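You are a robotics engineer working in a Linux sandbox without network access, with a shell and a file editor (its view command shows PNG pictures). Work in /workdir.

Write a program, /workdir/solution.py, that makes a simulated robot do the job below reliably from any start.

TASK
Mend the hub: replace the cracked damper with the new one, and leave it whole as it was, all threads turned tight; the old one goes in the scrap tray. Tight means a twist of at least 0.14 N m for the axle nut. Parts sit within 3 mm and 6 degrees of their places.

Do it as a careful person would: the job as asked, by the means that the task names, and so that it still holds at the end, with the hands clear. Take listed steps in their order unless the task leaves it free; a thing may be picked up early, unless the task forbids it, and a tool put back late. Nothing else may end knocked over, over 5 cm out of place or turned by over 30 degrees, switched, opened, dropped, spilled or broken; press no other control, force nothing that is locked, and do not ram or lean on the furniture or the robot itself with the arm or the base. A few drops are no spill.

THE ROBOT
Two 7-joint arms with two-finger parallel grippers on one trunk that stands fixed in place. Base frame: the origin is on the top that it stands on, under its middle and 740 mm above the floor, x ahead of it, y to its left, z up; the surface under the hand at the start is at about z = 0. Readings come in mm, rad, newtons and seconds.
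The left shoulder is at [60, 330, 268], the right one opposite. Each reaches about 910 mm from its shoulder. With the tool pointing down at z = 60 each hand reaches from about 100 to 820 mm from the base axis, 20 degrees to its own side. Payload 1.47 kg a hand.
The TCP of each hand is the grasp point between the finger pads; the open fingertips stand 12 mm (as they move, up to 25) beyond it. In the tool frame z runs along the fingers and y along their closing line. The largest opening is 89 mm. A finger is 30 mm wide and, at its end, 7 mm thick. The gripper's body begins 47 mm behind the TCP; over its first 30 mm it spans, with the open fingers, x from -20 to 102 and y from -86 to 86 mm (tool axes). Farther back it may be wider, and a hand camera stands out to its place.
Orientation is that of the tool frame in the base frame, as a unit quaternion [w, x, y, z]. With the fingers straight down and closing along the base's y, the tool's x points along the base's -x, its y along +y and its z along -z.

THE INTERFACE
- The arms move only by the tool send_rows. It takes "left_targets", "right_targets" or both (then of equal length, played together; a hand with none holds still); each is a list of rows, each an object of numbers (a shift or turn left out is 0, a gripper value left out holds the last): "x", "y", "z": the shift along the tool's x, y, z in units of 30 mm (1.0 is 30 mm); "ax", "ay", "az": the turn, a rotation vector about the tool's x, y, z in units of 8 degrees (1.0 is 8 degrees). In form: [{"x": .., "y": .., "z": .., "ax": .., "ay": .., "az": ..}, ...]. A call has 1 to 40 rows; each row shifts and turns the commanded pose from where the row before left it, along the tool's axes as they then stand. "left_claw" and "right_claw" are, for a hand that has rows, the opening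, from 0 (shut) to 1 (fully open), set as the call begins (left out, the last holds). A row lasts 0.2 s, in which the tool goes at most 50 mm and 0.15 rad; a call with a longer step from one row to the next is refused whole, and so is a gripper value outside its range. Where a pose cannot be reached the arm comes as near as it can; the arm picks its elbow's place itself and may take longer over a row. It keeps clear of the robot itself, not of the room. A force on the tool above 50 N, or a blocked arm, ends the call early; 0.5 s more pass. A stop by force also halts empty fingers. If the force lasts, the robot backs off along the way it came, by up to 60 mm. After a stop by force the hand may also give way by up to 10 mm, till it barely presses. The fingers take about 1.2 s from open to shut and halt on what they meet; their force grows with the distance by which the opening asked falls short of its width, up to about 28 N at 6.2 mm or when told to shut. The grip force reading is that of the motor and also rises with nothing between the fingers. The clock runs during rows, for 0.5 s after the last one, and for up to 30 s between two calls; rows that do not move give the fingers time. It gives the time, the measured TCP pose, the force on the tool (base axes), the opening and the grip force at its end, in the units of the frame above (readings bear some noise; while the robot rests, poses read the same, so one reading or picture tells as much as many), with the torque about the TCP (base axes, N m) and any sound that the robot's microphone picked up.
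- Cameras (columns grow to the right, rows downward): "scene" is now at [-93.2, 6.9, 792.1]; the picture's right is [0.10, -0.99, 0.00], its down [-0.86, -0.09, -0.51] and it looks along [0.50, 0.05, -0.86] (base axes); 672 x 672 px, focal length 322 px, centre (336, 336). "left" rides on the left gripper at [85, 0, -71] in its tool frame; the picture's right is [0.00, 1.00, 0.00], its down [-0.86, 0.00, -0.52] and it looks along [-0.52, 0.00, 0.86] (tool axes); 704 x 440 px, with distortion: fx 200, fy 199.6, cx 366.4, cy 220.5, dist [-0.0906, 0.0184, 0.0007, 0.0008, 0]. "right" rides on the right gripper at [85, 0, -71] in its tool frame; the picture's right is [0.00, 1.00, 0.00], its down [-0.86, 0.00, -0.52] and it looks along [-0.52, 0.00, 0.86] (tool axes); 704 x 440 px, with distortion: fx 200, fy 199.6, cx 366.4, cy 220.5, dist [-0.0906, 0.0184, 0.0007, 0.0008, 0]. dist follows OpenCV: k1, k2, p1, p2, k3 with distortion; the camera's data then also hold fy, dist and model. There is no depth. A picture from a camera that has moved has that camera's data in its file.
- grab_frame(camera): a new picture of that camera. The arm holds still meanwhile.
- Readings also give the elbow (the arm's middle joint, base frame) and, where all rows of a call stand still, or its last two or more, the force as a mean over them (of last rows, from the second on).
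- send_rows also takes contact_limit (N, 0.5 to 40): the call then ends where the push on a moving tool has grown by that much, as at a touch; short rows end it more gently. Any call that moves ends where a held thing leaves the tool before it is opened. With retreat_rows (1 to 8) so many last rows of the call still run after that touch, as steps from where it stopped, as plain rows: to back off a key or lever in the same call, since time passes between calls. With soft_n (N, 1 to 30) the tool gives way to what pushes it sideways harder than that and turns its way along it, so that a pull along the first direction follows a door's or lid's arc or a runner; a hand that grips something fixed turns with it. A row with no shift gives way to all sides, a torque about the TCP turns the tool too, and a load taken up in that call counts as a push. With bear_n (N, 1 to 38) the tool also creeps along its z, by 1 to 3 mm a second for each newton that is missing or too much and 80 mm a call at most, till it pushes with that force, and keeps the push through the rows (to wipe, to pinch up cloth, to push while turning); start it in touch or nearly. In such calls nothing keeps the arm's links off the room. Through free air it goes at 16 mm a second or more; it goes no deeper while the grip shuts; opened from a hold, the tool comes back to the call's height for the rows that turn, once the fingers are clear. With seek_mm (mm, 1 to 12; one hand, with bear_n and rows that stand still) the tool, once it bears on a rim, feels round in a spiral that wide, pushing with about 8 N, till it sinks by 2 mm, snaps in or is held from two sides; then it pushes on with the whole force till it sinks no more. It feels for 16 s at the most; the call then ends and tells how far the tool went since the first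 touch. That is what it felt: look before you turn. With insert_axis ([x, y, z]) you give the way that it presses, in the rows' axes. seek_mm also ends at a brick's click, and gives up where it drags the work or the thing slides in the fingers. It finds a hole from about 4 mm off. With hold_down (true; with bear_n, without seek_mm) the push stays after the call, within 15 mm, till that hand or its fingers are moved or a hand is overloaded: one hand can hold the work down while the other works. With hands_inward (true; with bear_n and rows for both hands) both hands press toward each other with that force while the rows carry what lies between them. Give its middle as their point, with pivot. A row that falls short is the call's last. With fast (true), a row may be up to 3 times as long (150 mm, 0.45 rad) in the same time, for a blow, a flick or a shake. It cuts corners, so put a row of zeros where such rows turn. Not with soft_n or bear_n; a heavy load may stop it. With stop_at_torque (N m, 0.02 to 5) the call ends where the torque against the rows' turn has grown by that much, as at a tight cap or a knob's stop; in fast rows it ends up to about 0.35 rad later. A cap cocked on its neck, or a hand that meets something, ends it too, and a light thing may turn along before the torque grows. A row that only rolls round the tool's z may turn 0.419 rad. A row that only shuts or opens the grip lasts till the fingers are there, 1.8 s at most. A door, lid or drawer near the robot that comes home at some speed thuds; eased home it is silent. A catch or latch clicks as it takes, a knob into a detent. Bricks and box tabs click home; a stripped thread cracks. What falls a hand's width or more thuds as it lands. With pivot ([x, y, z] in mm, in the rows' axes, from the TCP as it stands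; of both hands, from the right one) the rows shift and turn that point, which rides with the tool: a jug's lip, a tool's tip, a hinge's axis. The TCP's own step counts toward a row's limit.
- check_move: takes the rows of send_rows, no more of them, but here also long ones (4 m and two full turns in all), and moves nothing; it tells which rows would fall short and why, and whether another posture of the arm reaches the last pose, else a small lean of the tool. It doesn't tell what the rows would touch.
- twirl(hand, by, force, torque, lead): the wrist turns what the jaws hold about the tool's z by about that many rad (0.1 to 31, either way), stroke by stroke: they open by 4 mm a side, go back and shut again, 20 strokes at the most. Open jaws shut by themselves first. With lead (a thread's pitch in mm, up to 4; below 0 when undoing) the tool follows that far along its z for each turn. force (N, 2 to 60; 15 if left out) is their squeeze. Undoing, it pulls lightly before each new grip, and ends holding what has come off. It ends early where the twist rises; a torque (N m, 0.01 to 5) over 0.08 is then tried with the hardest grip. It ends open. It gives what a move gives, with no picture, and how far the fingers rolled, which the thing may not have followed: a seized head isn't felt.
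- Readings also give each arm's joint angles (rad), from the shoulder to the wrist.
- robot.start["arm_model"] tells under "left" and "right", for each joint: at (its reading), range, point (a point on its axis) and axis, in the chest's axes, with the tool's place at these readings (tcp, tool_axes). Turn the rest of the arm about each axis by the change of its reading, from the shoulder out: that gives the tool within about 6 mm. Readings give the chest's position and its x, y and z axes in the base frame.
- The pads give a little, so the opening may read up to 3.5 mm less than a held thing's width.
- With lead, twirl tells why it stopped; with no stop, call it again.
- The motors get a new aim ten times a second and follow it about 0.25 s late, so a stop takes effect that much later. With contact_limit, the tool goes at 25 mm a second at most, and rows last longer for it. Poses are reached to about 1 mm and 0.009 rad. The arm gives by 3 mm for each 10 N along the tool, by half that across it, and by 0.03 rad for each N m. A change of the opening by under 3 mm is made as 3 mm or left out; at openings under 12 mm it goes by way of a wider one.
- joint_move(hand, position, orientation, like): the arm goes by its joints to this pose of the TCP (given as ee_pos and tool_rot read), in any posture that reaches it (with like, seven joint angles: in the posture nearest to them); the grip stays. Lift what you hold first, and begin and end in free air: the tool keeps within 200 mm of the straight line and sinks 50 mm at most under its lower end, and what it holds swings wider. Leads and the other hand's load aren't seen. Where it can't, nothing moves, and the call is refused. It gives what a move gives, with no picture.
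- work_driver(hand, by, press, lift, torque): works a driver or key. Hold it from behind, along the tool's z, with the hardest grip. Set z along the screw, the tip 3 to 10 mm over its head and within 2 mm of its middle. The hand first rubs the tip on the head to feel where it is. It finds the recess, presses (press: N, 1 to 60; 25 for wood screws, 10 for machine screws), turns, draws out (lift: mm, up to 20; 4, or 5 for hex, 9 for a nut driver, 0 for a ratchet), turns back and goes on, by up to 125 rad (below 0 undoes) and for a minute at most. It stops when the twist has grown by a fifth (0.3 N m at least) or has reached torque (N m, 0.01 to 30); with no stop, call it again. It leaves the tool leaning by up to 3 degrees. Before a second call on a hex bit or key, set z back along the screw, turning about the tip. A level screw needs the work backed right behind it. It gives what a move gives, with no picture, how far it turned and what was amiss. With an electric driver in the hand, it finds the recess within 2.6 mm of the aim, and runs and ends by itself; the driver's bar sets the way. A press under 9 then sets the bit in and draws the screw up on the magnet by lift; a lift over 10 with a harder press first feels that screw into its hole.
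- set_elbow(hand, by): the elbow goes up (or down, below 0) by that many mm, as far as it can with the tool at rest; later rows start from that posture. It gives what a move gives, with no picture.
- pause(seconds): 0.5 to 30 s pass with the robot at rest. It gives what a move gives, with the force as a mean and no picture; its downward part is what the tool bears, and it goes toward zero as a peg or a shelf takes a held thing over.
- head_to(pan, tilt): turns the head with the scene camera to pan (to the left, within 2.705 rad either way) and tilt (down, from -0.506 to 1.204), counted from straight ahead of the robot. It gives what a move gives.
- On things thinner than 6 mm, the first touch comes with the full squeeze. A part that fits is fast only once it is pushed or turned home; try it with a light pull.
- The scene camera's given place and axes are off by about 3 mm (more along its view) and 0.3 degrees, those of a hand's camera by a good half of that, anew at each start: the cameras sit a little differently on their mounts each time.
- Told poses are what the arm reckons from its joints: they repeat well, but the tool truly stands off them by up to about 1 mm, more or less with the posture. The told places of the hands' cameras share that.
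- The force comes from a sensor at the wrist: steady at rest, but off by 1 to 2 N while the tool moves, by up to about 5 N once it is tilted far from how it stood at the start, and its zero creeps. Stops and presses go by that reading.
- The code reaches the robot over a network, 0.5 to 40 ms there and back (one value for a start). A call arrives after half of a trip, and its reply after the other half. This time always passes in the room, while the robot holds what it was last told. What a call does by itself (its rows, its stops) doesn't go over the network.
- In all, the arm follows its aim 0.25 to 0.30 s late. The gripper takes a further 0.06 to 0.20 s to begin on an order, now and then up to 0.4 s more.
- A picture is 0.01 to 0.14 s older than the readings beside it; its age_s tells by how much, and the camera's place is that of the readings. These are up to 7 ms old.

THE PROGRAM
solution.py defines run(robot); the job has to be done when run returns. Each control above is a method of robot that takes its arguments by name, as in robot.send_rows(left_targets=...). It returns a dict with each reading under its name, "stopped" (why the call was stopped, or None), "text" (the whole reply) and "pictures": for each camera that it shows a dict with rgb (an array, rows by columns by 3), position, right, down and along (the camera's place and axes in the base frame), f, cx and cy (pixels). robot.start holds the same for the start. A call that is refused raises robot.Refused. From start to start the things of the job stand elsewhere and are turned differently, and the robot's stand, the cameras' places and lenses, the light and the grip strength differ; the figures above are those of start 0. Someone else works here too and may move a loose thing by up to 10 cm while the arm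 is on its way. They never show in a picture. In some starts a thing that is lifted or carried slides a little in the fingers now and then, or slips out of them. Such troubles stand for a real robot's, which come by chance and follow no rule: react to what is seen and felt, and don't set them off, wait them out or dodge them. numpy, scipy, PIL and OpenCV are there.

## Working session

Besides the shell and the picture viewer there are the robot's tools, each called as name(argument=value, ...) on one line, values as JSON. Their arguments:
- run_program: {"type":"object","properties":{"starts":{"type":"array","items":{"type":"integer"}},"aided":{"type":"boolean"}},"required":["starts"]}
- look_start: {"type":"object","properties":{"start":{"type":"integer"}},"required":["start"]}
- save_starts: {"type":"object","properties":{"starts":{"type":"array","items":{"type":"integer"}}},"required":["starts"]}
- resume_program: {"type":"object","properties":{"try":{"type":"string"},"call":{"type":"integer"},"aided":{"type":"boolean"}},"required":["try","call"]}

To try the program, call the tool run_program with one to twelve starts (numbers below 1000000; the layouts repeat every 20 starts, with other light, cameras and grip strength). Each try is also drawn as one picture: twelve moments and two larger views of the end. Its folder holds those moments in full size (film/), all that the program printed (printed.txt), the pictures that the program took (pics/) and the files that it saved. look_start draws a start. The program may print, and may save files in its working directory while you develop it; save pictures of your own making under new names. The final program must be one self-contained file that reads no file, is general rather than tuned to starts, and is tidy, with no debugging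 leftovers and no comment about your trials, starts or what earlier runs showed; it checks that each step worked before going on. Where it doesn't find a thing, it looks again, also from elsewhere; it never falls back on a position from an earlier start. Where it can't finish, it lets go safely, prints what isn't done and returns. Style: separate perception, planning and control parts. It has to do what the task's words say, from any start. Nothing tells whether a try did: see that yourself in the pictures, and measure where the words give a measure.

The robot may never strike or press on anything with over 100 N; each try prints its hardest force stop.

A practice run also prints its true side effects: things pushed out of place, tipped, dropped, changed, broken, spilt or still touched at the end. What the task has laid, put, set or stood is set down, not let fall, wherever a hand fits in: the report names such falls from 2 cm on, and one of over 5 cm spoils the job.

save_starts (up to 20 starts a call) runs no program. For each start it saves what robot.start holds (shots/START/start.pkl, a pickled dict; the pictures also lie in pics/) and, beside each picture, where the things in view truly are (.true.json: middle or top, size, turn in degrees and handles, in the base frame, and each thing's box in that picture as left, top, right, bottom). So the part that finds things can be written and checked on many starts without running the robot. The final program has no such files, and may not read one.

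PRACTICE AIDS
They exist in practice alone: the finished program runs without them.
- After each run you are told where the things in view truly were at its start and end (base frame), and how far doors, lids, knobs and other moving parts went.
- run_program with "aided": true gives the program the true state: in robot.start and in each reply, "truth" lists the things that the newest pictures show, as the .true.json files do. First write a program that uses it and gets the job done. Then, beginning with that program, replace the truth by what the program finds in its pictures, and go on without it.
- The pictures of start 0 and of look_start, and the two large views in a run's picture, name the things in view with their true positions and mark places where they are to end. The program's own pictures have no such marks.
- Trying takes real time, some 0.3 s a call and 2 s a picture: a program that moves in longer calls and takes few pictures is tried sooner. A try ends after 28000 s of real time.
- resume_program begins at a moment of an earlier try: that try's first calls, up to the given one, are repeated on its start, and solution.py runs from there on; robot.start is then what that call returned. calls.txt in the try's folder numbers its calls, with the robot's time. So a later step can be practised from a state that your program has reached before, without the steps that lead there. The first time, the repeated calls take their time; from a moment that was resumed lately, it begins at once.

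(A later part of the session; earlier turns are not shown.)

```bash
cd /workdir; cat src/60_job.py
```

```text
LOOKOUT = 225.0
TIGHT_TORQUE = 0.25
NUDGES = [upright(x, y, 0, angle) for x, y, angle
          in ((0, 0, 0), (1, 0, 0), (-1.5, 0, 1.5), (0, 0, -1.5), (1, 1, 3), (0, -1, -3))]


class Worker:
    """Finds parts, takes them and puts them down. Each skill checks its result, and raises Mishap where it failed."""

    def __init__(self, robot):
        link = Link(robot)
        self.hands = [Hand(link, side) for side in ("right", "left")]
        self.bench = None

    def attempt(self, action, tries=10):
        """Runs an action till it goes well. After a mishap the hands are emptied and the hub is looked at again."""
        for count in range(tries):
            try:
                if count and self.bench:
                    self.set_down()
                    self.see_hub(self.look_down(self.bench.hub, back=85))
                return action()
            except Mishap as mishap:
                print(f"Mishap: {mishap}.")
                if isinstance(mishap, Slip):
                    self.bench.lose(mishap.part, mishap.pose)
                    self.bench.fallen.add(mishap.part)
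        raise Stuck("too many mishaps")

    # ---- moving about

    def travel(self, hand, goal, opening=None):
        """Takes a hand to a pose, after the other hand has made room."""
        for other in self.hands:
            if other is not hand and not alike(other.pose, other.rest_pose, 20):
                self.fly(other, other.rest_pose)
        self.fly(hand, goal, opening)

    def fly(self, hand, goal, opening=None):
        """Takes a hand to a pose, over all that is in the way."""
        hand.raise_elbow()
        hand.unwind()
        points = np.vstack([hand_points(width) for width in (hand.width, hand.width if opening is None else opening)])
        if hand.load:
            points, opening = np.vstack([points, apply(hand.load.pose, hand.load.part.shape.corners[::3])]), None
        obstacles = self.bench.obstacles() if self.bench else []
        hand.move(*route(hand, goal, points, obstacles), pace=32.0 if hand.load else 45.0, opening=opening)

    def withdraw(self):
        self.set_down()
        for hand in sorted(self.hands, key=lambda hand: -apart(hand.pose, hand.rest_pose)):
            self.fly(hand, hand.rest_pose)

    # ---- looking

    def look_from(self, hand, tool):
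        """A view from a tool pose, or from as near to it as the arm gets."""
        with suppress(Unreachable):
            self.travel(hand, tool, FULL_OPENING)
        return hand.look()

    def survey(self):
        """Finds the hub, and learns from views all round it how each camera sits on its hand and tints what it sees."""
        carrier = self.find_sprocket()
        shoulders = [hand.shoulder for hand in self.hands]
        self.bench = Bench(raised(carrier, -carrier[2, 3]), shoulders)
        for hand in reversed(self.hands):
            facing = bearing(hand.shoulder, carrier)
            views = [self.look_from(hand, hand_down(*carrier[:2, 3], height, facing + turned) @ shift(-back))
                     for turned, back, height in ((0, 0, 300), (110, 0, 215), (0, 85, 215), (-110, 0, 215), (0, 0, 215))]
            screens = self.bench.things([CARRIER])
            mount, seen = calibrate(views, carrier, screens)
            if min(match(view, CARRIER.shape, seen, screens) for view in views) < FAIR_MATCH:
                raise Mishap(f"the {hand.side} camera does not show the sprocket clearly")
            if hand is self.hands[-1]:
                carrier = upright(*seen[:2, 3], CARRIER.seat, heading(seen))
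                self.bench = Bench(raised(carrier, -CARRIER.seat), shoulders)
            hand.correct(shift(*(carrier - seen)[:3, 3]), mount,
                         np.median([tint(view, CARRIER.shape, seen, screens) + view.cast for view in views], axis=0))

    def find_sprocket(self):
        right, left = self.hands
        for hand, y in ((right, None), (left, None), (right, -130), (right, -330), (left, 100), (left, 300)):
            view = hand.look() if y is None else self.look_from(hand, hand_down(300, y, 340, bearing(hand.shoulder, shift(300, y))))
            pose = find(view, CARRIER, shift(330, hand.pose[1, 3] / 2, CARRIER.seat), 330)
            if pose is not None:
                return upright(*pose[:3, 3], wrap(heading(pose), 90))
        raise Stuck("the hub is not to be seen")

    def look_down(self, target, back=40.0):
        """A view of a place from high above it. A hand with a load keeps the field to itself."""
        loaded = [hand for hand in self.hands if hand.load]
        return self.look_from(*viewpoint(loaded or self.hands, target, LOOKOUT + 40 * len(loaded), back, self.bench.obstacles()))

    def see_hub(self, view, screens=()):
        """Notes where the hub stands, if the view shows it well."""
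        bench = self.bench
        hub = hub_pose(view, bench.hub, bench.covered, [*bench.things([HUB, CARRIER] if bench.covered else [HUB]), *screens])
        if hub is not None:
            bench.move_hub(hub)

    def find_missing(self, *parts):
        for part in parts:
            if part in self.bench.missing:
                self.search(part)

    def search(self, part):
        """Looks for a missing part from above, first where it was and then all over the board."""
        bench, near = self.bench, self.bench.missing[part]
        inspected = [pose for thing, pose in bench.dead_ends if thing is part]
        spots = [bench.board @ shift(x, y) for x in (-30, 170) for y in (-310, -110, 110, 310)]
        for spot in [near, *sorted(spots, key=lambda spot: apart(spot, near))]:
            view = self.look_down(spot, back=-30 if part in bench.disturbed else 40)
            if part in bench.disturbed:
                seen = suspects(view, part, bench.landings(part, spot), bench.things())
                pose = self.follow_up(part, bench.leads(part, spot, seen), inspected)
            else:
                pose = find(view, part, shift(*spot[:2, 3], BOARD_TOP), 220, bench.things(), count=10)
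            if pose is not None:
                return bench.note(part, pose)
        if part in bench.disturbed or not part.grips:
            raise Stuck(f"the {part.name} is not to be seen")
        bench.disturbed.add(part)
        self.search(part)

    def follow_up(self, part, leads, inspected):
        """Inspects the first few leads, and no place more than twice. Returns the part's pose or None."""
        for _ in range(3):
            leads = [lead for lead in leads if sum(apart(other, lead) < 20 for other in inspected) < 2]
            if not leads:
                break
            inspected.append(leads[0])
            pose = self.inspect(part, leads[0])
            if pose is not None:
                return part.plainest(pose)
            leads = [lead for lead in leads if apart(lead, leads[0]) > 20]
        return None

    def inspect(self, part, lead):
        """The pose of a part near a lead, from close views on three sides, or None."""
        bench, views = self.bench, []
        hand, tools = close_viewpoints(self.hands, bench, part, lead)
        for tool in tools:
            with suppress(Unreachable):
                self.travel(hand, tool, FULL_OPENING)
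                views.append(hand.look())
        if len(views) < 2:
            return None
        pose = locate(views, part, lead, bench.things())
        if pose is None and any(alike(lead, seat, 1) for seat in bench.seats(part)):
            seen = [confirm(view, part, lead, bench.things()) for view in views]
            return seen[0] if all(pose is not None for pose in seen) else None
        return pose

    def see_again(self, view, part, screens=()):
        """Notes where a part now is. Returns how far that is from its last place: infinite if it is missing."""
        bench = self.bench
        seated = bench.seated(bench.places[part])
        if seated:
            self.see_hub(view, screens)
        expected, screens = bench.places[part], [*bench.things([part]), *screens]
        pose = confirm(view, part, expected, screens) if seated else find(view, part, expected, 30, screens, count=4)
        if pose is None:
            bench.lose(part, expected)
            return math.inf
        bench.note(part, pose)
        return gap_between(part, expected, pose)

    # ---- taking

    def bring(self, part, goals, host=None):
        """Takes a part from wherever it is to one of the poses that goals() lists, on or in host."""
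        for _ in range(6):
            plan = self.approach(part, goals)
            self.take(part, plan)
            if plan.goals is goals:
                return self.put(plan.hand, goals, host)
            self.put(plan.hand, plan.goals)
        raise Stuck(f"the {part.name} cannot be set upright")

    def approach(self, part, goals):
        """Brings a hand close over a part that lies still, ready to take it. Returns the plan."""
        bench = self.bench
        for _ in range(8):
            self.find_missing(part)
            plan = (plan_carry(self.hands, part.grips, bench.places[part], goals, bench.obstacles([part]))
                    or plan_relay(self.hands, bench, part))
            if plan is None:
                self.drag_out(part)
                continue
            hand = plan.hand
            self.travel(hand, backed(bench.places[part] @ plan.grip.tool, HOVER), plan.grip.opening)
            if self.see_again(hand.look(), part) < 8:
                hand.move(backed(bench.places[part] @ plan.grip.tool, HOVER - 8))
                if self.see_again(hand.look(), part) < 1.5:
                    return plan
        raise Mishap(f"the {part.name} does not stay in its place")

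    def drag_out(self, part):
        """Draws a part into the open, with shut fingertips pressed lightly on top of it."""
        plan = plan_drag(self.hands, self.bench, part)
        if plan is None:
            self.bench.dead_ends.append((part, self.bench.places[part]))
            self.bench.disturb(part)
            raise Mishap(f"there is no room to take the {part.name}")
        hand, start, end = plan
        self.travel(hand, backed(start, HOVER), 0)
        self.bench.disturb(part)
        hand.move(backed(start, 10))
        hand.move(raised(start, -4), pace=3, contact_limit=3)
        hand.move(shift(*(end - start)[:3, 3]) @ hand.aim, pace=4, bear_n=4)
        hand.move(backed(hand.aim, HOVER))

    def shun(self, tool):
        """Notes that a grip has failed in this pose, whichever hand tries it and whichever way round."""
        for hand in self.hands:
            hand.setbacks += [tool, tool @ turn("z", 180)]

    def reach_down(self, part, plan):
        """Brings the open fingers round the part. From here on it counts as disturbed, till it is seen at rest again."""
        hand, tool = plan.hand, self.bench.places[part] @ plan.grip.tool
        self.bench.disturb(part)
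        hand.move(backed(tool, -plan.grip.feel), pace=5, contact_limit=6)
        if np.linalg.norm(step_between(tool, hand.pose)[:3]) > 2.5:
            self.shun(tool)
            hand.move(backed(tool, HOVER))
            raise Mishap(f"the fingers met something on the way down to the {part.name}")

    def take(self, part, plan):
        hand, grip, start = plan.hand, plan.grip, self.bench.places[part]
        self.reach_down(part, plan)
        if part is NUT and self.bench.on_axle(start):
            self.unscrew(hand)
            held = inverse(grip.tool)
        else:
            hand.set_opening(0)
            held = inverse(hand.pose) @ start
            held[1, 3] = inverse(grip.tool)[1, 3]
        if not -4 < hand.width - grip.width < 6:
            self.shun(hand.pose)
            hand.let_go(grip.opening)
            raise Mishap(f"the fingers did not close well on the {part.name}")
        hand.load = Load(part, grip, held)
        hand.move(raised(hand.aim, self.bench.clearance(part, start) + 12), pace=8)

    # ---- putting

    def put(self, hand, goals, host=None):
        """Sets the held part down at one of the poses that goals() lists. Unless it may have toppled, looks that it is there."""
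        bench, part, grip = self.bench, hand.load.part, hand.load.grip
        for nudge in NUDGES:
            goal = self.line_up(hand, goals, host)
            if self.lower(hand, goal @ nudge):
                break
        else:
            raise Mishap(f"the {part.name} does not go into its place")
        bench.lose(part, goal)
        hand.let_go(grip.opening)
        if not grip.slack:
            bench.note(part, goal)
            if self.see_again(hand.look(), part) > 10:
                bench.disturb(part)
                raise Mishap(f"the {part.name} does not lie as it was put")
            bench.disturbed.discard(part)

    def set_down(self):
        """Lays what the hands hold on a free place, just as it hangs."""
        for hand in self.hands:
            if hand.load:
                load = hand.load
                load.grip, hanging = replace(load.grip, slack=SLACK), hand.pose @ load.pose
                self.put(hand, spare_places(self.bench, load.part, shift(*-hanging[:3, 3]) @ hanging))

    def line_up(self, hand, goals, host):
        """Brings the held part over its easiest goal, and looks at both again. Returns the goal."""
        bench, load = self.bench, hand.load
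        for _ in range(5):
            self.find_missing(host)
            cost, goal = easiest_goal(hand, load.grip, hand.pose, load.pose, goals(), bench.obstacles())
            if cost == math.inf:
                raise Mishap(f"the {load.part.name} cannot be put down as it is held")
            self.travel(hand, raised(goal, bench.clearance(load.part, goal) + 16 + load.grip.slack) @ inverse(load.pose))
            if load.grip.slack and host is None:
                return goal
            view = hand.look()
            held = held_pose(view, load.part, hand.pose, load.pose, bench.things())
            load.pose = load.pose if held is None else held
            screens = [(load.part.shape, hand.pose @ load.pose)]
            if bench.seated(goal):
                self.see_hub(view, screens)
            if host is None or self.see_again(view, host, screens) < 5:
                return min(goals(), key=lambda pose: np.linalg.norm(step_between(goal, pose)))
        raise Mishap(f"the {host.name} does not stay in its place")

    def lower(self, hand, goal):
        """Lowers the held part till it touches. Returns whether it is home; if not, it is lifted again."""
        bench, load = self.bench, hand.load
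        tool = goal @ inverse(load.pose)
        clear = raised(tool, bench.clearance(load.part, goal) + 6 + load.grip.slack)
        hand.move(clear)
        hand.move(raised(tool, -8), pace=3, contact_limit=load.part.weight + 4)
        while bench.seated(goal) and hand.pose[2, 3] > tool[2, 3] + 2:
            if (hand.seek(8, 3) if bench.on_axle(goal) else hand.seek(4, 2)) < 1.5:
                break
        if hand.pose[2, 3] < tool[2, 3] + (4 if bench.seated(goal) else 10 + load.grip.slack):
            return True
        hand.move(raised(hand.aim, clear[2, 3] + 10 - hand.aim[2, 3]), pace=8)
        return False

    # ---- the nut

    def square_up(self, hand):
        """With open fingers: back onto the axle's line, and round by whole flats to give the wrist room."""
        hand.set_opening(NUT.grips[0].opening)
        hand.move([hand_down(*self.bench.hub[:2, 3], hand.pose[2, 3], heading(hand.pose) - share * 60 * round(hand.twist / 60))
                   for share in (0.5, 1.0)])

    def unscrew(self, hand):
        for _ in range(8):
            if "come off" in hand.twirl(-12.0, 1.0):
                return
            self.square_up(hand)
        hand.let_go(NUT.grips[0].opening)
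        raise Mishap("the nut does not come off")

    def screw_down(self, hand):
        """Turns the nut on. Returns whether its twist rose to the tight torque."""
        for _ in range(5):
            if "torque asked" in hand.twirl(14.0, TIGHT_TORQUE):
                return True
            self.square_up(hand)
        return False


class Repair(Worker):
    """The steps of the job. Each may be begun again after a mishap."""

    def __init__(self, robot):
        super().__init__(robot)
        self.pocket = None

    def steps(self):
        return [("find the hub", self.survey),
                *((f"take off the {part.name}", partial(self.park, part)) for part in (NUT, WASHER, COLLAR, CARRIER)),
                ("find the cracked damper", self.find_cracked),
                ("put the cracked damper in the tray", self.scrap),
                ("fit the new damper", self.fit_damper),
                *((f"refit the {part.name}", partial(self.refit, part)) for part in (CARRIER, COLLAR, WASHER)),
                ("refit and tighten the axle nut", self.tighten),
                ("check that the cracked damper is still in the tray", self.check_tray)]

    def park(self, part):
        bench = self.bench
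        if part is WASHER:
            self.bring(part, lambda: all_round(raised(bench.places[REST], REST.height)), host=REST)
        else:
            self.bring(part, lambda: all_round(bench.free_spot(part, PARKING[part]), 360 if part is CARRIER else 30))

    def find_cracked(self):
        bench = self.bench
        for back in (85, 40, 120):
            view = self.look_down(bench.hub, back)
            self.see_hub(view)
            self.pocket = cracked_pocket(view, bench.hub)
            if self.pocket is not None:
                bench.full_pockets = [pocket for pocket in POCKETS if pocket is not self.pocket]
                return bench.note(OLD_DAMPER, bench.hub @ self.pocket)
        raise Stuck("no damper looks cracked")

    def scrap(self):
        """Lays the cracked damper in the tray. If it has fallen in, it is taken up and laid down properly."""
        bench = self.bench

        def goals():
            return [bench.places[TRAY] @ upright(0, 0, TRAY_FLOOR, angle) @ OLD_DAMPER.resting(attitude)
                    for attitude in OLD_DAMPER.attitudes for angle in range(0, 360, 90)]

        for _ in range(4):
            self.find_missing(NEW_DAMPER, TRAY, OLD_DAMPER)
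            if bench.in_tray(OLD_DAMPER) and OLD_DAMPER not in bench.fallen:
                return
            bench.fallen.discard(OLD_DAMPER)
            self.bring(OLD_DAMPER, goals, host=TRAY)
        raise Stuck("the cracked damper does not stay in the tray")

    def fit_damper(self):
        self.bring(NEW_DAMPER, lambda: [self.bench.hub @ self.pocket])

    def refit(self, part):
        self.bring(part, lambda: all_round(self.bench.seat(part), 90 if part is CARRIER else 30))

    def tighten(self):
        bench = self.bench
        self.bring(NUT, lambda: all_round(raised(bench.hub, THREAD_START)))
        plan = self.approach(NUT, lambda: [bench.places[NUT]])
        hand = plan.hand
        self.reach_down(NUT, plan)
        tight = self.screw_down(hand) and hand.pose[2, 3] < (bench.seat(NUT) @ plan.grip.tool)[2, 3] + 3.5
        hand.let_go(plan.grip.opening)
        bench.note(NUT, bench.seat(NUT))
        if not tight or self.see_again(hand.look(), NUT) == math.inf:
            bench.disturb(NUT)
            raise Mishap("the nut has not come tight on its seat")

    def check_tray(self):
        bench = self.bench
        view = self.look_down(bench.last_seen(TRAY))
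        for part in (TRAY, OLD_DAMPER):
            if part in bench.places:
                self.see_again(view, part)
        self.scrap()


def run(robot):
    repair = Repair(robot)
    steps = [*repair.steps(), ("take the hands away", repair.withdraw)]
    try:
        while steps:
            repair.attempt(steps[0][1])
            steps.pop(0)
    except Stuck as trouble:
        print(f"Stopped: {trouble}. Not done: {'; '.join(name for name, _ in steps)}.")
        with suppress(Stuck):
            repair.attempt(repair.withdraw, tries=3)
```

```bash
cd /workdir; cat src/10_geometry.py src/20_parts.py
```

```text
"""Mend the hub: take it apart, swap the cracked damper for the new one, and build it up again.

Lengths are in mm and forces in N. Angles are in degrees unless a name says otherwise.
A pose is a 4 x 4 matrix. The file has four parts: models, perception, planning and control.
"""
import math
from contextlib import suppress
from copy import copy
from dataclasses import dataclass, replace
from functools import lru_cache, partial
from itertools import product

import cv2
import numpy as np
from scipy.ndimage import maximum_filter
from scipy.spatial import ConvexHull
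from scipy.spatial.transform import Rotation


# ======================================================================================
# Models: frames, and the shapes of the parts
# ======================================================================================

def turn(axis, degrees):
    return small_move(degrees * np.eye(6)[3 + "xyz".index(axis)])


def shift(x=0.0, y=0.0, z=0.0):
    pose = np.eye(4)
    pose[:3, 3] = x, y, z
    return pose


def upright(x, y, z, yaw=0.0):
    return shift(x, y, z) @ turn("z", yaw)


def raised(pose, height):
    return shift(z=height) @ pose


def backed(tool, distance):
    """A tool pose drawn back along its fingers."""
    return tool @ shift(z=-distance)


def spun(pose, angle):
    """A pose turned about the vertical through its origin."""
    return shift(*pose[:3, 3]) @ turn("z", angle) @ shift(*-pose[:3, 3]) @ pose


def small_move(step):
    """The pose made of a shift step[:3] and a rotation vector step[3:]."""
    pose = shift(*step[:3])
    pose[:3, :3] = cv2.Rodrigues(np.radians(np.asarray(step[3:], float)))[0]
    return pose


def step_between(start, goal):
    """The step that small_move turns into the way from start to goal."""
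    way = inverse(start) @ goal
    return np.r_[way[:3, 3], np.degrees(Rotation.from_matrix(way[:3, :3]).as_rotvec())]


def apply(pose, points):
    return np.asarray(points, float) @ pose[:3, :3].T + pose[:3, 3]


def inverse(pose):
    return np.linalg.inv(pose)


def heading(pose):
    """The turn about the vertical of a pose whose z points more or less up or down."""
    up = math.copysign(1.0, pose[2, 2])
    return math.degrees(math.atan2(pose[1, 0] - up * pose[0, 1], pose[0, 0] + up * pose[1, 1]))


def tilt(pose):
    return math.degrees(math.acos(np.clip(pose[2, 2], -1.0, 1.0)))


def wrap(angle, period=360.0):
    return (angle + period / 2) % period - period / 2


def apart(a, b):
    """The level distance between two poses."""
    return float(np.linalg.norm(a[:2, 3] - b[:2, 3]))


def alike(a, b, within):
    """Whether two poses differ by less than so many mm and degrees."""
    return np.abs(step_between(a, b)).max() < within


def ring(radius, z, count=32, centre=(0.0, 0.0), phase=0.0):
    angles = np.radians(phase) + np.arange(count) * 2 * np.pi / count
    return np.c_[centre[0] + radius * np.cos(angles), centre[1] + radius * np.sin(angles), np.full(count, z)]


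def prism(radius, low, high, **options):
    return np.vstack([ring(radius, low, **options), ring(radius, high, **options)])


def block(xs, ys, zs):
    return np.stack(np.meshgrid(xs, ys, zs, indexing="ij"), axis=-1).reshape(-1, 3).astype(float)


class Shape:
    """A rigid thing as convex solids, with closed outlines marked on its level faces.

    Edges are kept as sample points with their direction and the normals of the two faces
    that meet there. Plain solids hide edges but show none of their own. Hollow ones are
    plain, and other things may lie in them.
    """

    def __init__(self, solids=(), marks=(), plain=(), hollow=(), spacing=1.5):
        self.hulls = [ConvexHull(points) for points in [*solids, *plain, *hollow]]
        self.planes = [np.unique(hull.equations.round(5), axis=0) for hull in self.hulls]
        self.filled = self.planes[:len(solids) + len(plain)]
        self.corners = np.vstack([hull.points for hull in self.hulls])
        self.centres = np.array([hull.points.mean(axis=0) for hull in self.hulls])
        self.radii = np.array([np.linalg.norm(hull.points - hull.points.mean(axis=0), axis=1).max() for hull in self.hulls])
        edges = []
        for hull in self.hulls[:len(solids)]:
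            normals = hull.equations[:, :3]
            for face, neighbours in enumerate(hull.neighbors):
                for k, other in enumerate(neighbours):
                    if other > face and normals[face] @ normals[other] < 0.9999:
                        a, b = hull.points[np.delete(hull.simplices[face], k)]
                        edges.append((a, b, normals[face], normals[other], normals[face] @ normals[other] < 0.8))
        for outline, facing in marks:
            normal = np.array([0.0, 0.0, facing])
            edges += [(a, b, normal, normal, True) for a, b in zip(outline, np.roll(outline, -1, axis=0))]
        samples = []
        for a, b, first, second, sharp in edges:
            length = np.linalg.norm(b - a)
            count = max(1, round(length / spacing))
            samples += [[*(a + (b - a) * (i + 0.5) / count), *((b - a) / length), *first, *second, sharp]
                        for i in range(count)]
        samples = np.array(samples, float).reshape(-1, 13)
        points, _, first, second = np.split(samples[:, :12], 4, axis=1)
        flush = self.holds(points + 0.2 * (first - second)) | self.holds(points + 0.2 * (second - first))
        samples = samples[~flush | self.holds(points + 0.2 * (first + second)) | (first == second).all(axis=1)]
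        self.points, self.tangents, self.first, self.second = np.split(samples[:, :12], 4, axis=1)
        self.sharp = samples[:, 12] > 0

    def drawn_in(self, points):
        """Points of the surface, moved a little way into the body."""
        return 0.8 * points + 0.2 * self.corners.mean(axis=0)

    def holds(self, points, depth=0.0):
        return np.any([(points @ planes[:, :3].T + planes[:, 3]).max(axis=1) < -depth for planes in self.filled], axis=0)

    def hides(self, eye, points, margin):
        """Which points lie behind this shape, grown by margin, as seen from eye (all in its frame)."""
        hidden, sight, centres = np.zeros(len(points), bool), points - eye, self.centres - eye
        along, square = centres @ sight.T, (sight * sight).sum(axis=1)
        share = np.clip(along / square, 0, 1)
        near = (centres * centres).sum(axis=1)[:, None] - share * (2 * along - share * square) < (self.radii[:, None] + 2) ** 2
        for index in np.flatnonzero(near.any(axis=1)):
            planes, rays = self.planes[index], near[index] & ~hidden
            slope = planes[:, :3] @ sight[rays].T + 1e-9
            crossing = (margin - planes[:, :3] @ eye - planes[:, 3])[:, None] / slope
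            hidden[rays] = np.where(slope < 0, crossing, 0.0).max(axis=0) < np.where(slope > 0, crossing, 1.0).min(axis=0)
        return hidden

    def edges(self, pose, eye, screens=()):
        """The points and directions (own frame) of the edges seen from eye past (shape, pose) screens."""
        local_eye = apply(inverse(pose), eye)
        sight = local_eye - self.points
        first, second = (sight * self.first).sum(1) > 0, (sight * self.second).sum(1) > 0
        keep = np.flatnonzero((first != second) | (first & self.sharp))
        keep = keep[~self.hides(local_eye, self.points[keep], -0.25)]
        for shape, place in screens:
            into = inverse(place)
            keep = keep[~shape.hides(apply(into, eye), apply(into @ pose, self.points[keep]), 0.8)]
        return self.points[keep], self.tangents[keep]


SPROCKET_TOP = 38.7
LEVEL, UPSIDE_DOWN = np.eye(4), turn("x", 180)


def polar(radius, angle):
    return radius * math.cos(math.radians(angle)), radius * math.sin(math.radians(angle))


def bore(radius, height):
    return [(ring(radius, height, 24), 1), (ring(radius, 0.0, 24), -1)]


def carrier_shape(whole=True):
    """The sprocket with its boss, or the round boss alone."""
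    top = SPROCKET_TOP
    boss = np.vstack([ring(23.85, top, 64), ring(23.2, 53.0, 64)])
    rings = [(ring(radius, 55.0, count), 1) for radius, count in ((18.3, 48), (10.9, 32), (6.3, 20))]
    if not whole:
        return Shape([boss], rings)
    teeth = [(*polar(radius, 10 * tooth + angle), top) for tooth in range(36)
             for angle, radius in ((-1.5, 69.4), (1.5, 69.4), (4.3, 76.0), (5.7, 76.0))]
    holes = [(ring(6.45, top, 12, polar(56.9, angle)), 1) for angle in range(0, 360, 45)]
    bolts = [prism(6.2, top, top + 5.5, count=6, centre=polar(40.4, angle)) for angle in range(45, 360, 90)]
    return Shape([boss, *bolts], [(np.array(teeth), 1), *holes, *rings],
                 [prism(76.0, top - 5, top), prism(56.0, 0.0, top), prism(18.3, top, 55.0)], spacing=2.5)


def damper_shape(squeeze=1.0):
    """Two rubber blocks and the bridge that joins them. The origin lies 40 mm out from the axle, along x."""
    def layer(side, z, inset):
        outer, inner, gap, slot = 57.0 - inset, 26.4 + inset, 5.5 + inset, 2.6 + inset / 2
        arc = np.linspace(math.asin(slot / outer), math.pi / 4 - math.asin(gap / outer), 5)
        ends = (math.asin(slot / inner), math.pi / 4 - math.asin(gap / inner))
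        return [(radius * math.cos(angle) - 40, side * squeeze * radius * math.sin(angle), z)
                for radius, angles in ((outer, arc), (inner, ends)) for angle in angles]

    blocks = [np.array([point for z, inset in ((0, 1.4), (4, 0), (21, 0), (24, 1.4)) for point in layer(side, z, inset)])
              for side in (1, -1)]
    return Shape([*blocks, block((-6.3, 8.9), (-3.35, 3.35), (19, 24))])


def tray_shape():
    walls = [block((-70, 70), (side * 46, side * 50), (0, 28)) for side in (1, -1)]
    walls += [block((side * 66, side * 70), (-46, 46), (0, 28)) for side in (1, -1)]
    return Shape([*walls, block((-66, 66), (-46, 46), (0, 4))], spacing=4.0)


FULL_OPENING, CAMERA = 89.0, (85.0, 0.0, -71.0)
SLACK = 12.0


def finger_reach(width):
    """How far the fingertips stand beyond the TCP at this opening."""
    return math.sqrt(60.0 ** 2 - ((width - 14) / 2) ** 2) - 34.8


def hand_down(x, y, z, direction):
    """The tool pose with the fingers straight down and the camera standing out in this direction."""
    return upright(x, y, z, direction) @ turn("x", 180)


def finger_points(width, side, profile):
    """Corners of one finger in the tool frame, from (back from the tip, out from the pad) pairs."""
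    return np.array([(x, side * (width / 2 + out), finger_reach(width) - back)
                     for back, out in profile for x in (-15, 0, 15)])


def hand_shape(width):
    """What of the hand stands in its own camera's way."""
    profiles = (((0, 0), (0, 7), (18, 11), (48, 0), (48, 11)), ((42, 0), (40, 17), (80, 42), (90, 0)))
    fingers = [finger_points(width, side, profile) for side in (1, -1) for profile in profiles]
    return Shape(plain=[*fingers, block((-40, 15), (-58, 58), (-120, -44))])


@lru_cache(maxsize=64)
def hand_points(width):
    """Points on the outside of fingers, body, camera and wrist, in the tool frame."""
    backs = np.arange(0, 88, 5)
    profile = [(0, 0), *zip(backs, np.interp(backs, (0, 18, 30, 42, 55, 68, 85), (7, 11, 11, 18, 25, 35, 42)))]
    return np.vstack([finger_points(width, 1, profile), finger_points(width, -1, profile),
                      block((-22, 0, 22), np.linspace(-45, 45, 7), (-47,)),
                      block((-40, 40), (-40, -20, 0, 20, 40), (-80,)),
                      block(np.linspace(30, 104, 7), (-16, 0, 16), (-68,)),
                      *(ring(50, -back, 8) for back in range(120, 300, 40))])


@dataclass(frozen=True, eq=False)
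class Grip:
    """A way to hold a part."""
    tool: np.ndarray              # the tool's pose in the part's frame
    width: float
    opening: float                # with which the fingers come in
    drawback: float = 0.0
    slack: float = 0.0            # how far above its place the part may be let go, for the fingertips' sake
    feel: float = 0.0             # how much farther the fingertips go, to touch what the part lies on


def pinches(width, opening, tips, directions, x=0.0, asides=(0,), drawback=0.0, feel=0.0):
    """Grips from above, with the fingertips at the given height in the part's frame."""
    return tuple(Grip(hand_down(x, 0, tips + finger_reach(width), direction) @ shift(aside), width, opening,
                      drawback + abs(aside) / 10, feel=feel) for direction in directions for aside in asides)


def pinches_round(width, opening, frames, depths):
    """Grips that close along the y of a frame and come from all round it, the tips so deep past its origin."""
    ways = [frame @ turn("y", angle) @ turn("z", flip) for frame in frames for angle in range(0, 360, 15) for flip in (0, 180)]
    return tuple(Grip(way @ shift(aside, 0, depth - finger_reach(width)), width, opening,
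                      1 + (max(depths) - depth) / 5 + abs(aside) / 20, slack=SLACK)
                 for way in ways for depth in depths for aside in (-7, 0, 7))


def diameters(height, angles):
    return [upright(0, 0, height, angle) for angle in angles]


@dataclass(frozen=True, eq=False)
class Part:
    """A thing on the bench. Its origin is the middle of its underside."""
    name: str
    shape: Shape
    colour: str
    period: float                 # the turn after which it looks the same; 0 if it is round
    seat: float = 0.0             # the height of its underside on the whole hub
    grips: tuple = ()             # the grips with which it can be fitted
    spare_grips: tuple = ()       # further grips, for where it lies awkwardly
    attitudes: tuple = (LEVEL,)   # the ways in which it can rest, from upright to the farthest from that
    weight: float = 0.0
    squeezed: Shape = None        # its shape in the fingers, if it is soft

    @property
    def height(self):
        return float(self.shape.corners[:, 2].max())

    @property
    def radius(self):
        return float(np.linalg.norm(self.shape.corners[:, :2], axis=1).max())

    def middle(self, pose):
        return apply(pose, (0.0, 0.0, self.height / 2))

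    def likeness(self, pose):
        """How near a pose comes to each of the attitudes, from -1 to 1."""
        return [attitude[2, :3] @ pose[2, :3] for attitude in self.attitudes]

    def plainest(self, pose):
        """Of the poses that look like this one, the nearest to an attitude."""
        return max((pose @ turn("z", angle) for angle in range(0, 360, self.period or 2)), key=lambda pose: max(self.likeness(pose)))

    def leanings(self):
        """Attitudes some 30 degrees apart that cover the ways in which it may lean."""
        slopes = range(0, round(max(60, *map(tilt, self.attitudes))) + 1, 30)
        counts = [max(1, round(math.sin(math.radians(slope)) * self.period / 30)) for slope in slopes]
        return [turn("y", slope) @ turn("z", self.period * k / count) for slope, count in zip(slopes, counts) for k in range(count)]

    def resting(self, attitude):
        """Its pose when it lies on the level z = 0 in this attitude, its middle over the origin."""
        return shift(*-self.middle(attitude)[:2], -apply(attitude, self.shape.corners)[:, 2].min()) @ attitude


ALL_ROUND = range(0, 360, 30)
NUT = Part("axle nut", Shape([prism(10.95, 1.8, 13, count=6), prism(12.2, 0, 1.8)], bore(5.9, 13), spacing=1.2),
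           "brass", 60, 167.5, pinches(19.0, 36, 2.5, range(0, 360, 60)),
           pinches_round(19.0, 36, diameters(6.5, (0, 60, 120)), (0, 2.5, 5))
           + pinches_round(21.5, 36, diameters(6.5, (90,)), (0, 2.5, 5)),
           (LEVEL, turn("x", 90), turn("y", 90), UPSIDE_DOWN))
WASHER = Part("washer", Shape([prism(13.95, 0, 2.5, count=48)], bore(6.7, 2.5), spacing=1.2), "brass", 0, 165.0,
              pinches(28.0, 40, -4.0, ALL_ROUND)
              + pinches(28.0, 35, -0.5, ALL_ROUND, asides=(-7, 0, 7), drawback=2.0, feel=1.5))
COLLAR = Part("collar", Shape([prism(10.9, 0, 18, count=40)], bore(6.8, 18), spacing=1.2),
              "steel", 0, 147.0, pinches(22.0, 38, 4.0, ALL_ROUND),
              pinches_round(22.0, 36, diameters(9, range(0, 180, 30)), (0, 3, 6)), (LEVEL, turn("y", 90)))
CARRIER = Part("sprocket carrier", carrier_shape(), "steel", 90, 92.0, pinches(47.5, 64, 40.5, range(0, 360, 90)),
               weight=6.8)
NEW_DAMPER = Part("new damper", damper_shape(), "black", 360, 88.0, pinches(70.0, 81, 16.0, (0, 180), x=14.0),
                  pinches_round(70.0, 84, [shift(4, 0, 12)], (-3, 3, 9))
                  + pinches_round(34.0, 50, [upright(0, 0, 12, 90)], (-4, 2, 8))
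                  + pinches_round(24.0, 40, [shift(2, 0, 12) @ turn("x", 90)], (0, 10)),
                  (LEVEL, turn("y", 90), turn("y", -90), turn("x", 90) @ turn("z", 45), turn("x", -90) @ turn("z", -45),
                   UPSIDE_DOWN), squeezed=damper_shape(0.96))
OLD_DAMPER = replace(NEW_DAMPER, name="cracked damper", colour="tan", spare_grips=(),  # scrap may be put down in any way
                     grips=NEW_DAMPER.grips + tuple(replace(grip, drawback=grip.drawback + 5) for grip in NEW_DAMPER.spare_grips))
TRAY = Part("scrap tray", tray_shape(), "red", 180)
REST = Part("washer rest", Shape([block((-25, 25), (-3, 3), (0, 7))]), "tan", 180)
BOSS = carrier_shape(whole=False)

# The hub on its block, and the board. Their frame lies on the bench under the axle, with x away from the robot.
BOARD_TOP, BLOCK_TOP, RIM_TOP, AXLE_TOP = 12.0, 34.5, 103.0, 184.0
BOARD_X, BOARD_Y = (-82.0, 218.0), (-400.0, 400.0)
REST_PLACE = shift(48, -332, BOARD_TOP)
TRAY_FLOOR = 4.0
THREAD_PITCH, THREAD_START = 1.25, 174.5
POCKETS = [upright(0, 0, NEW_DAMPER.seat, angle) @ shift(40) for angle in range(45, 360, 90)]
HUB = Shape([block((-79.7, 79.7), (-79.7, 79.7), (BOARD_TOP, BLOCK_TOP))],
            [(ring(radius, z, 64), 1) for radius, z in ((74.1, 86.8), (25.5, 107.0), (15.9, 107.0))],
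            [prism(74, BLOCK_TOP, 86.7), prism(25.4, 86.7, 106.9), prism(6.0, RIM_TOP, AXLE_TOP, count=12)],
            [prism(63.5, 86.7, RIM_TOP)], spacing=2.5)
```

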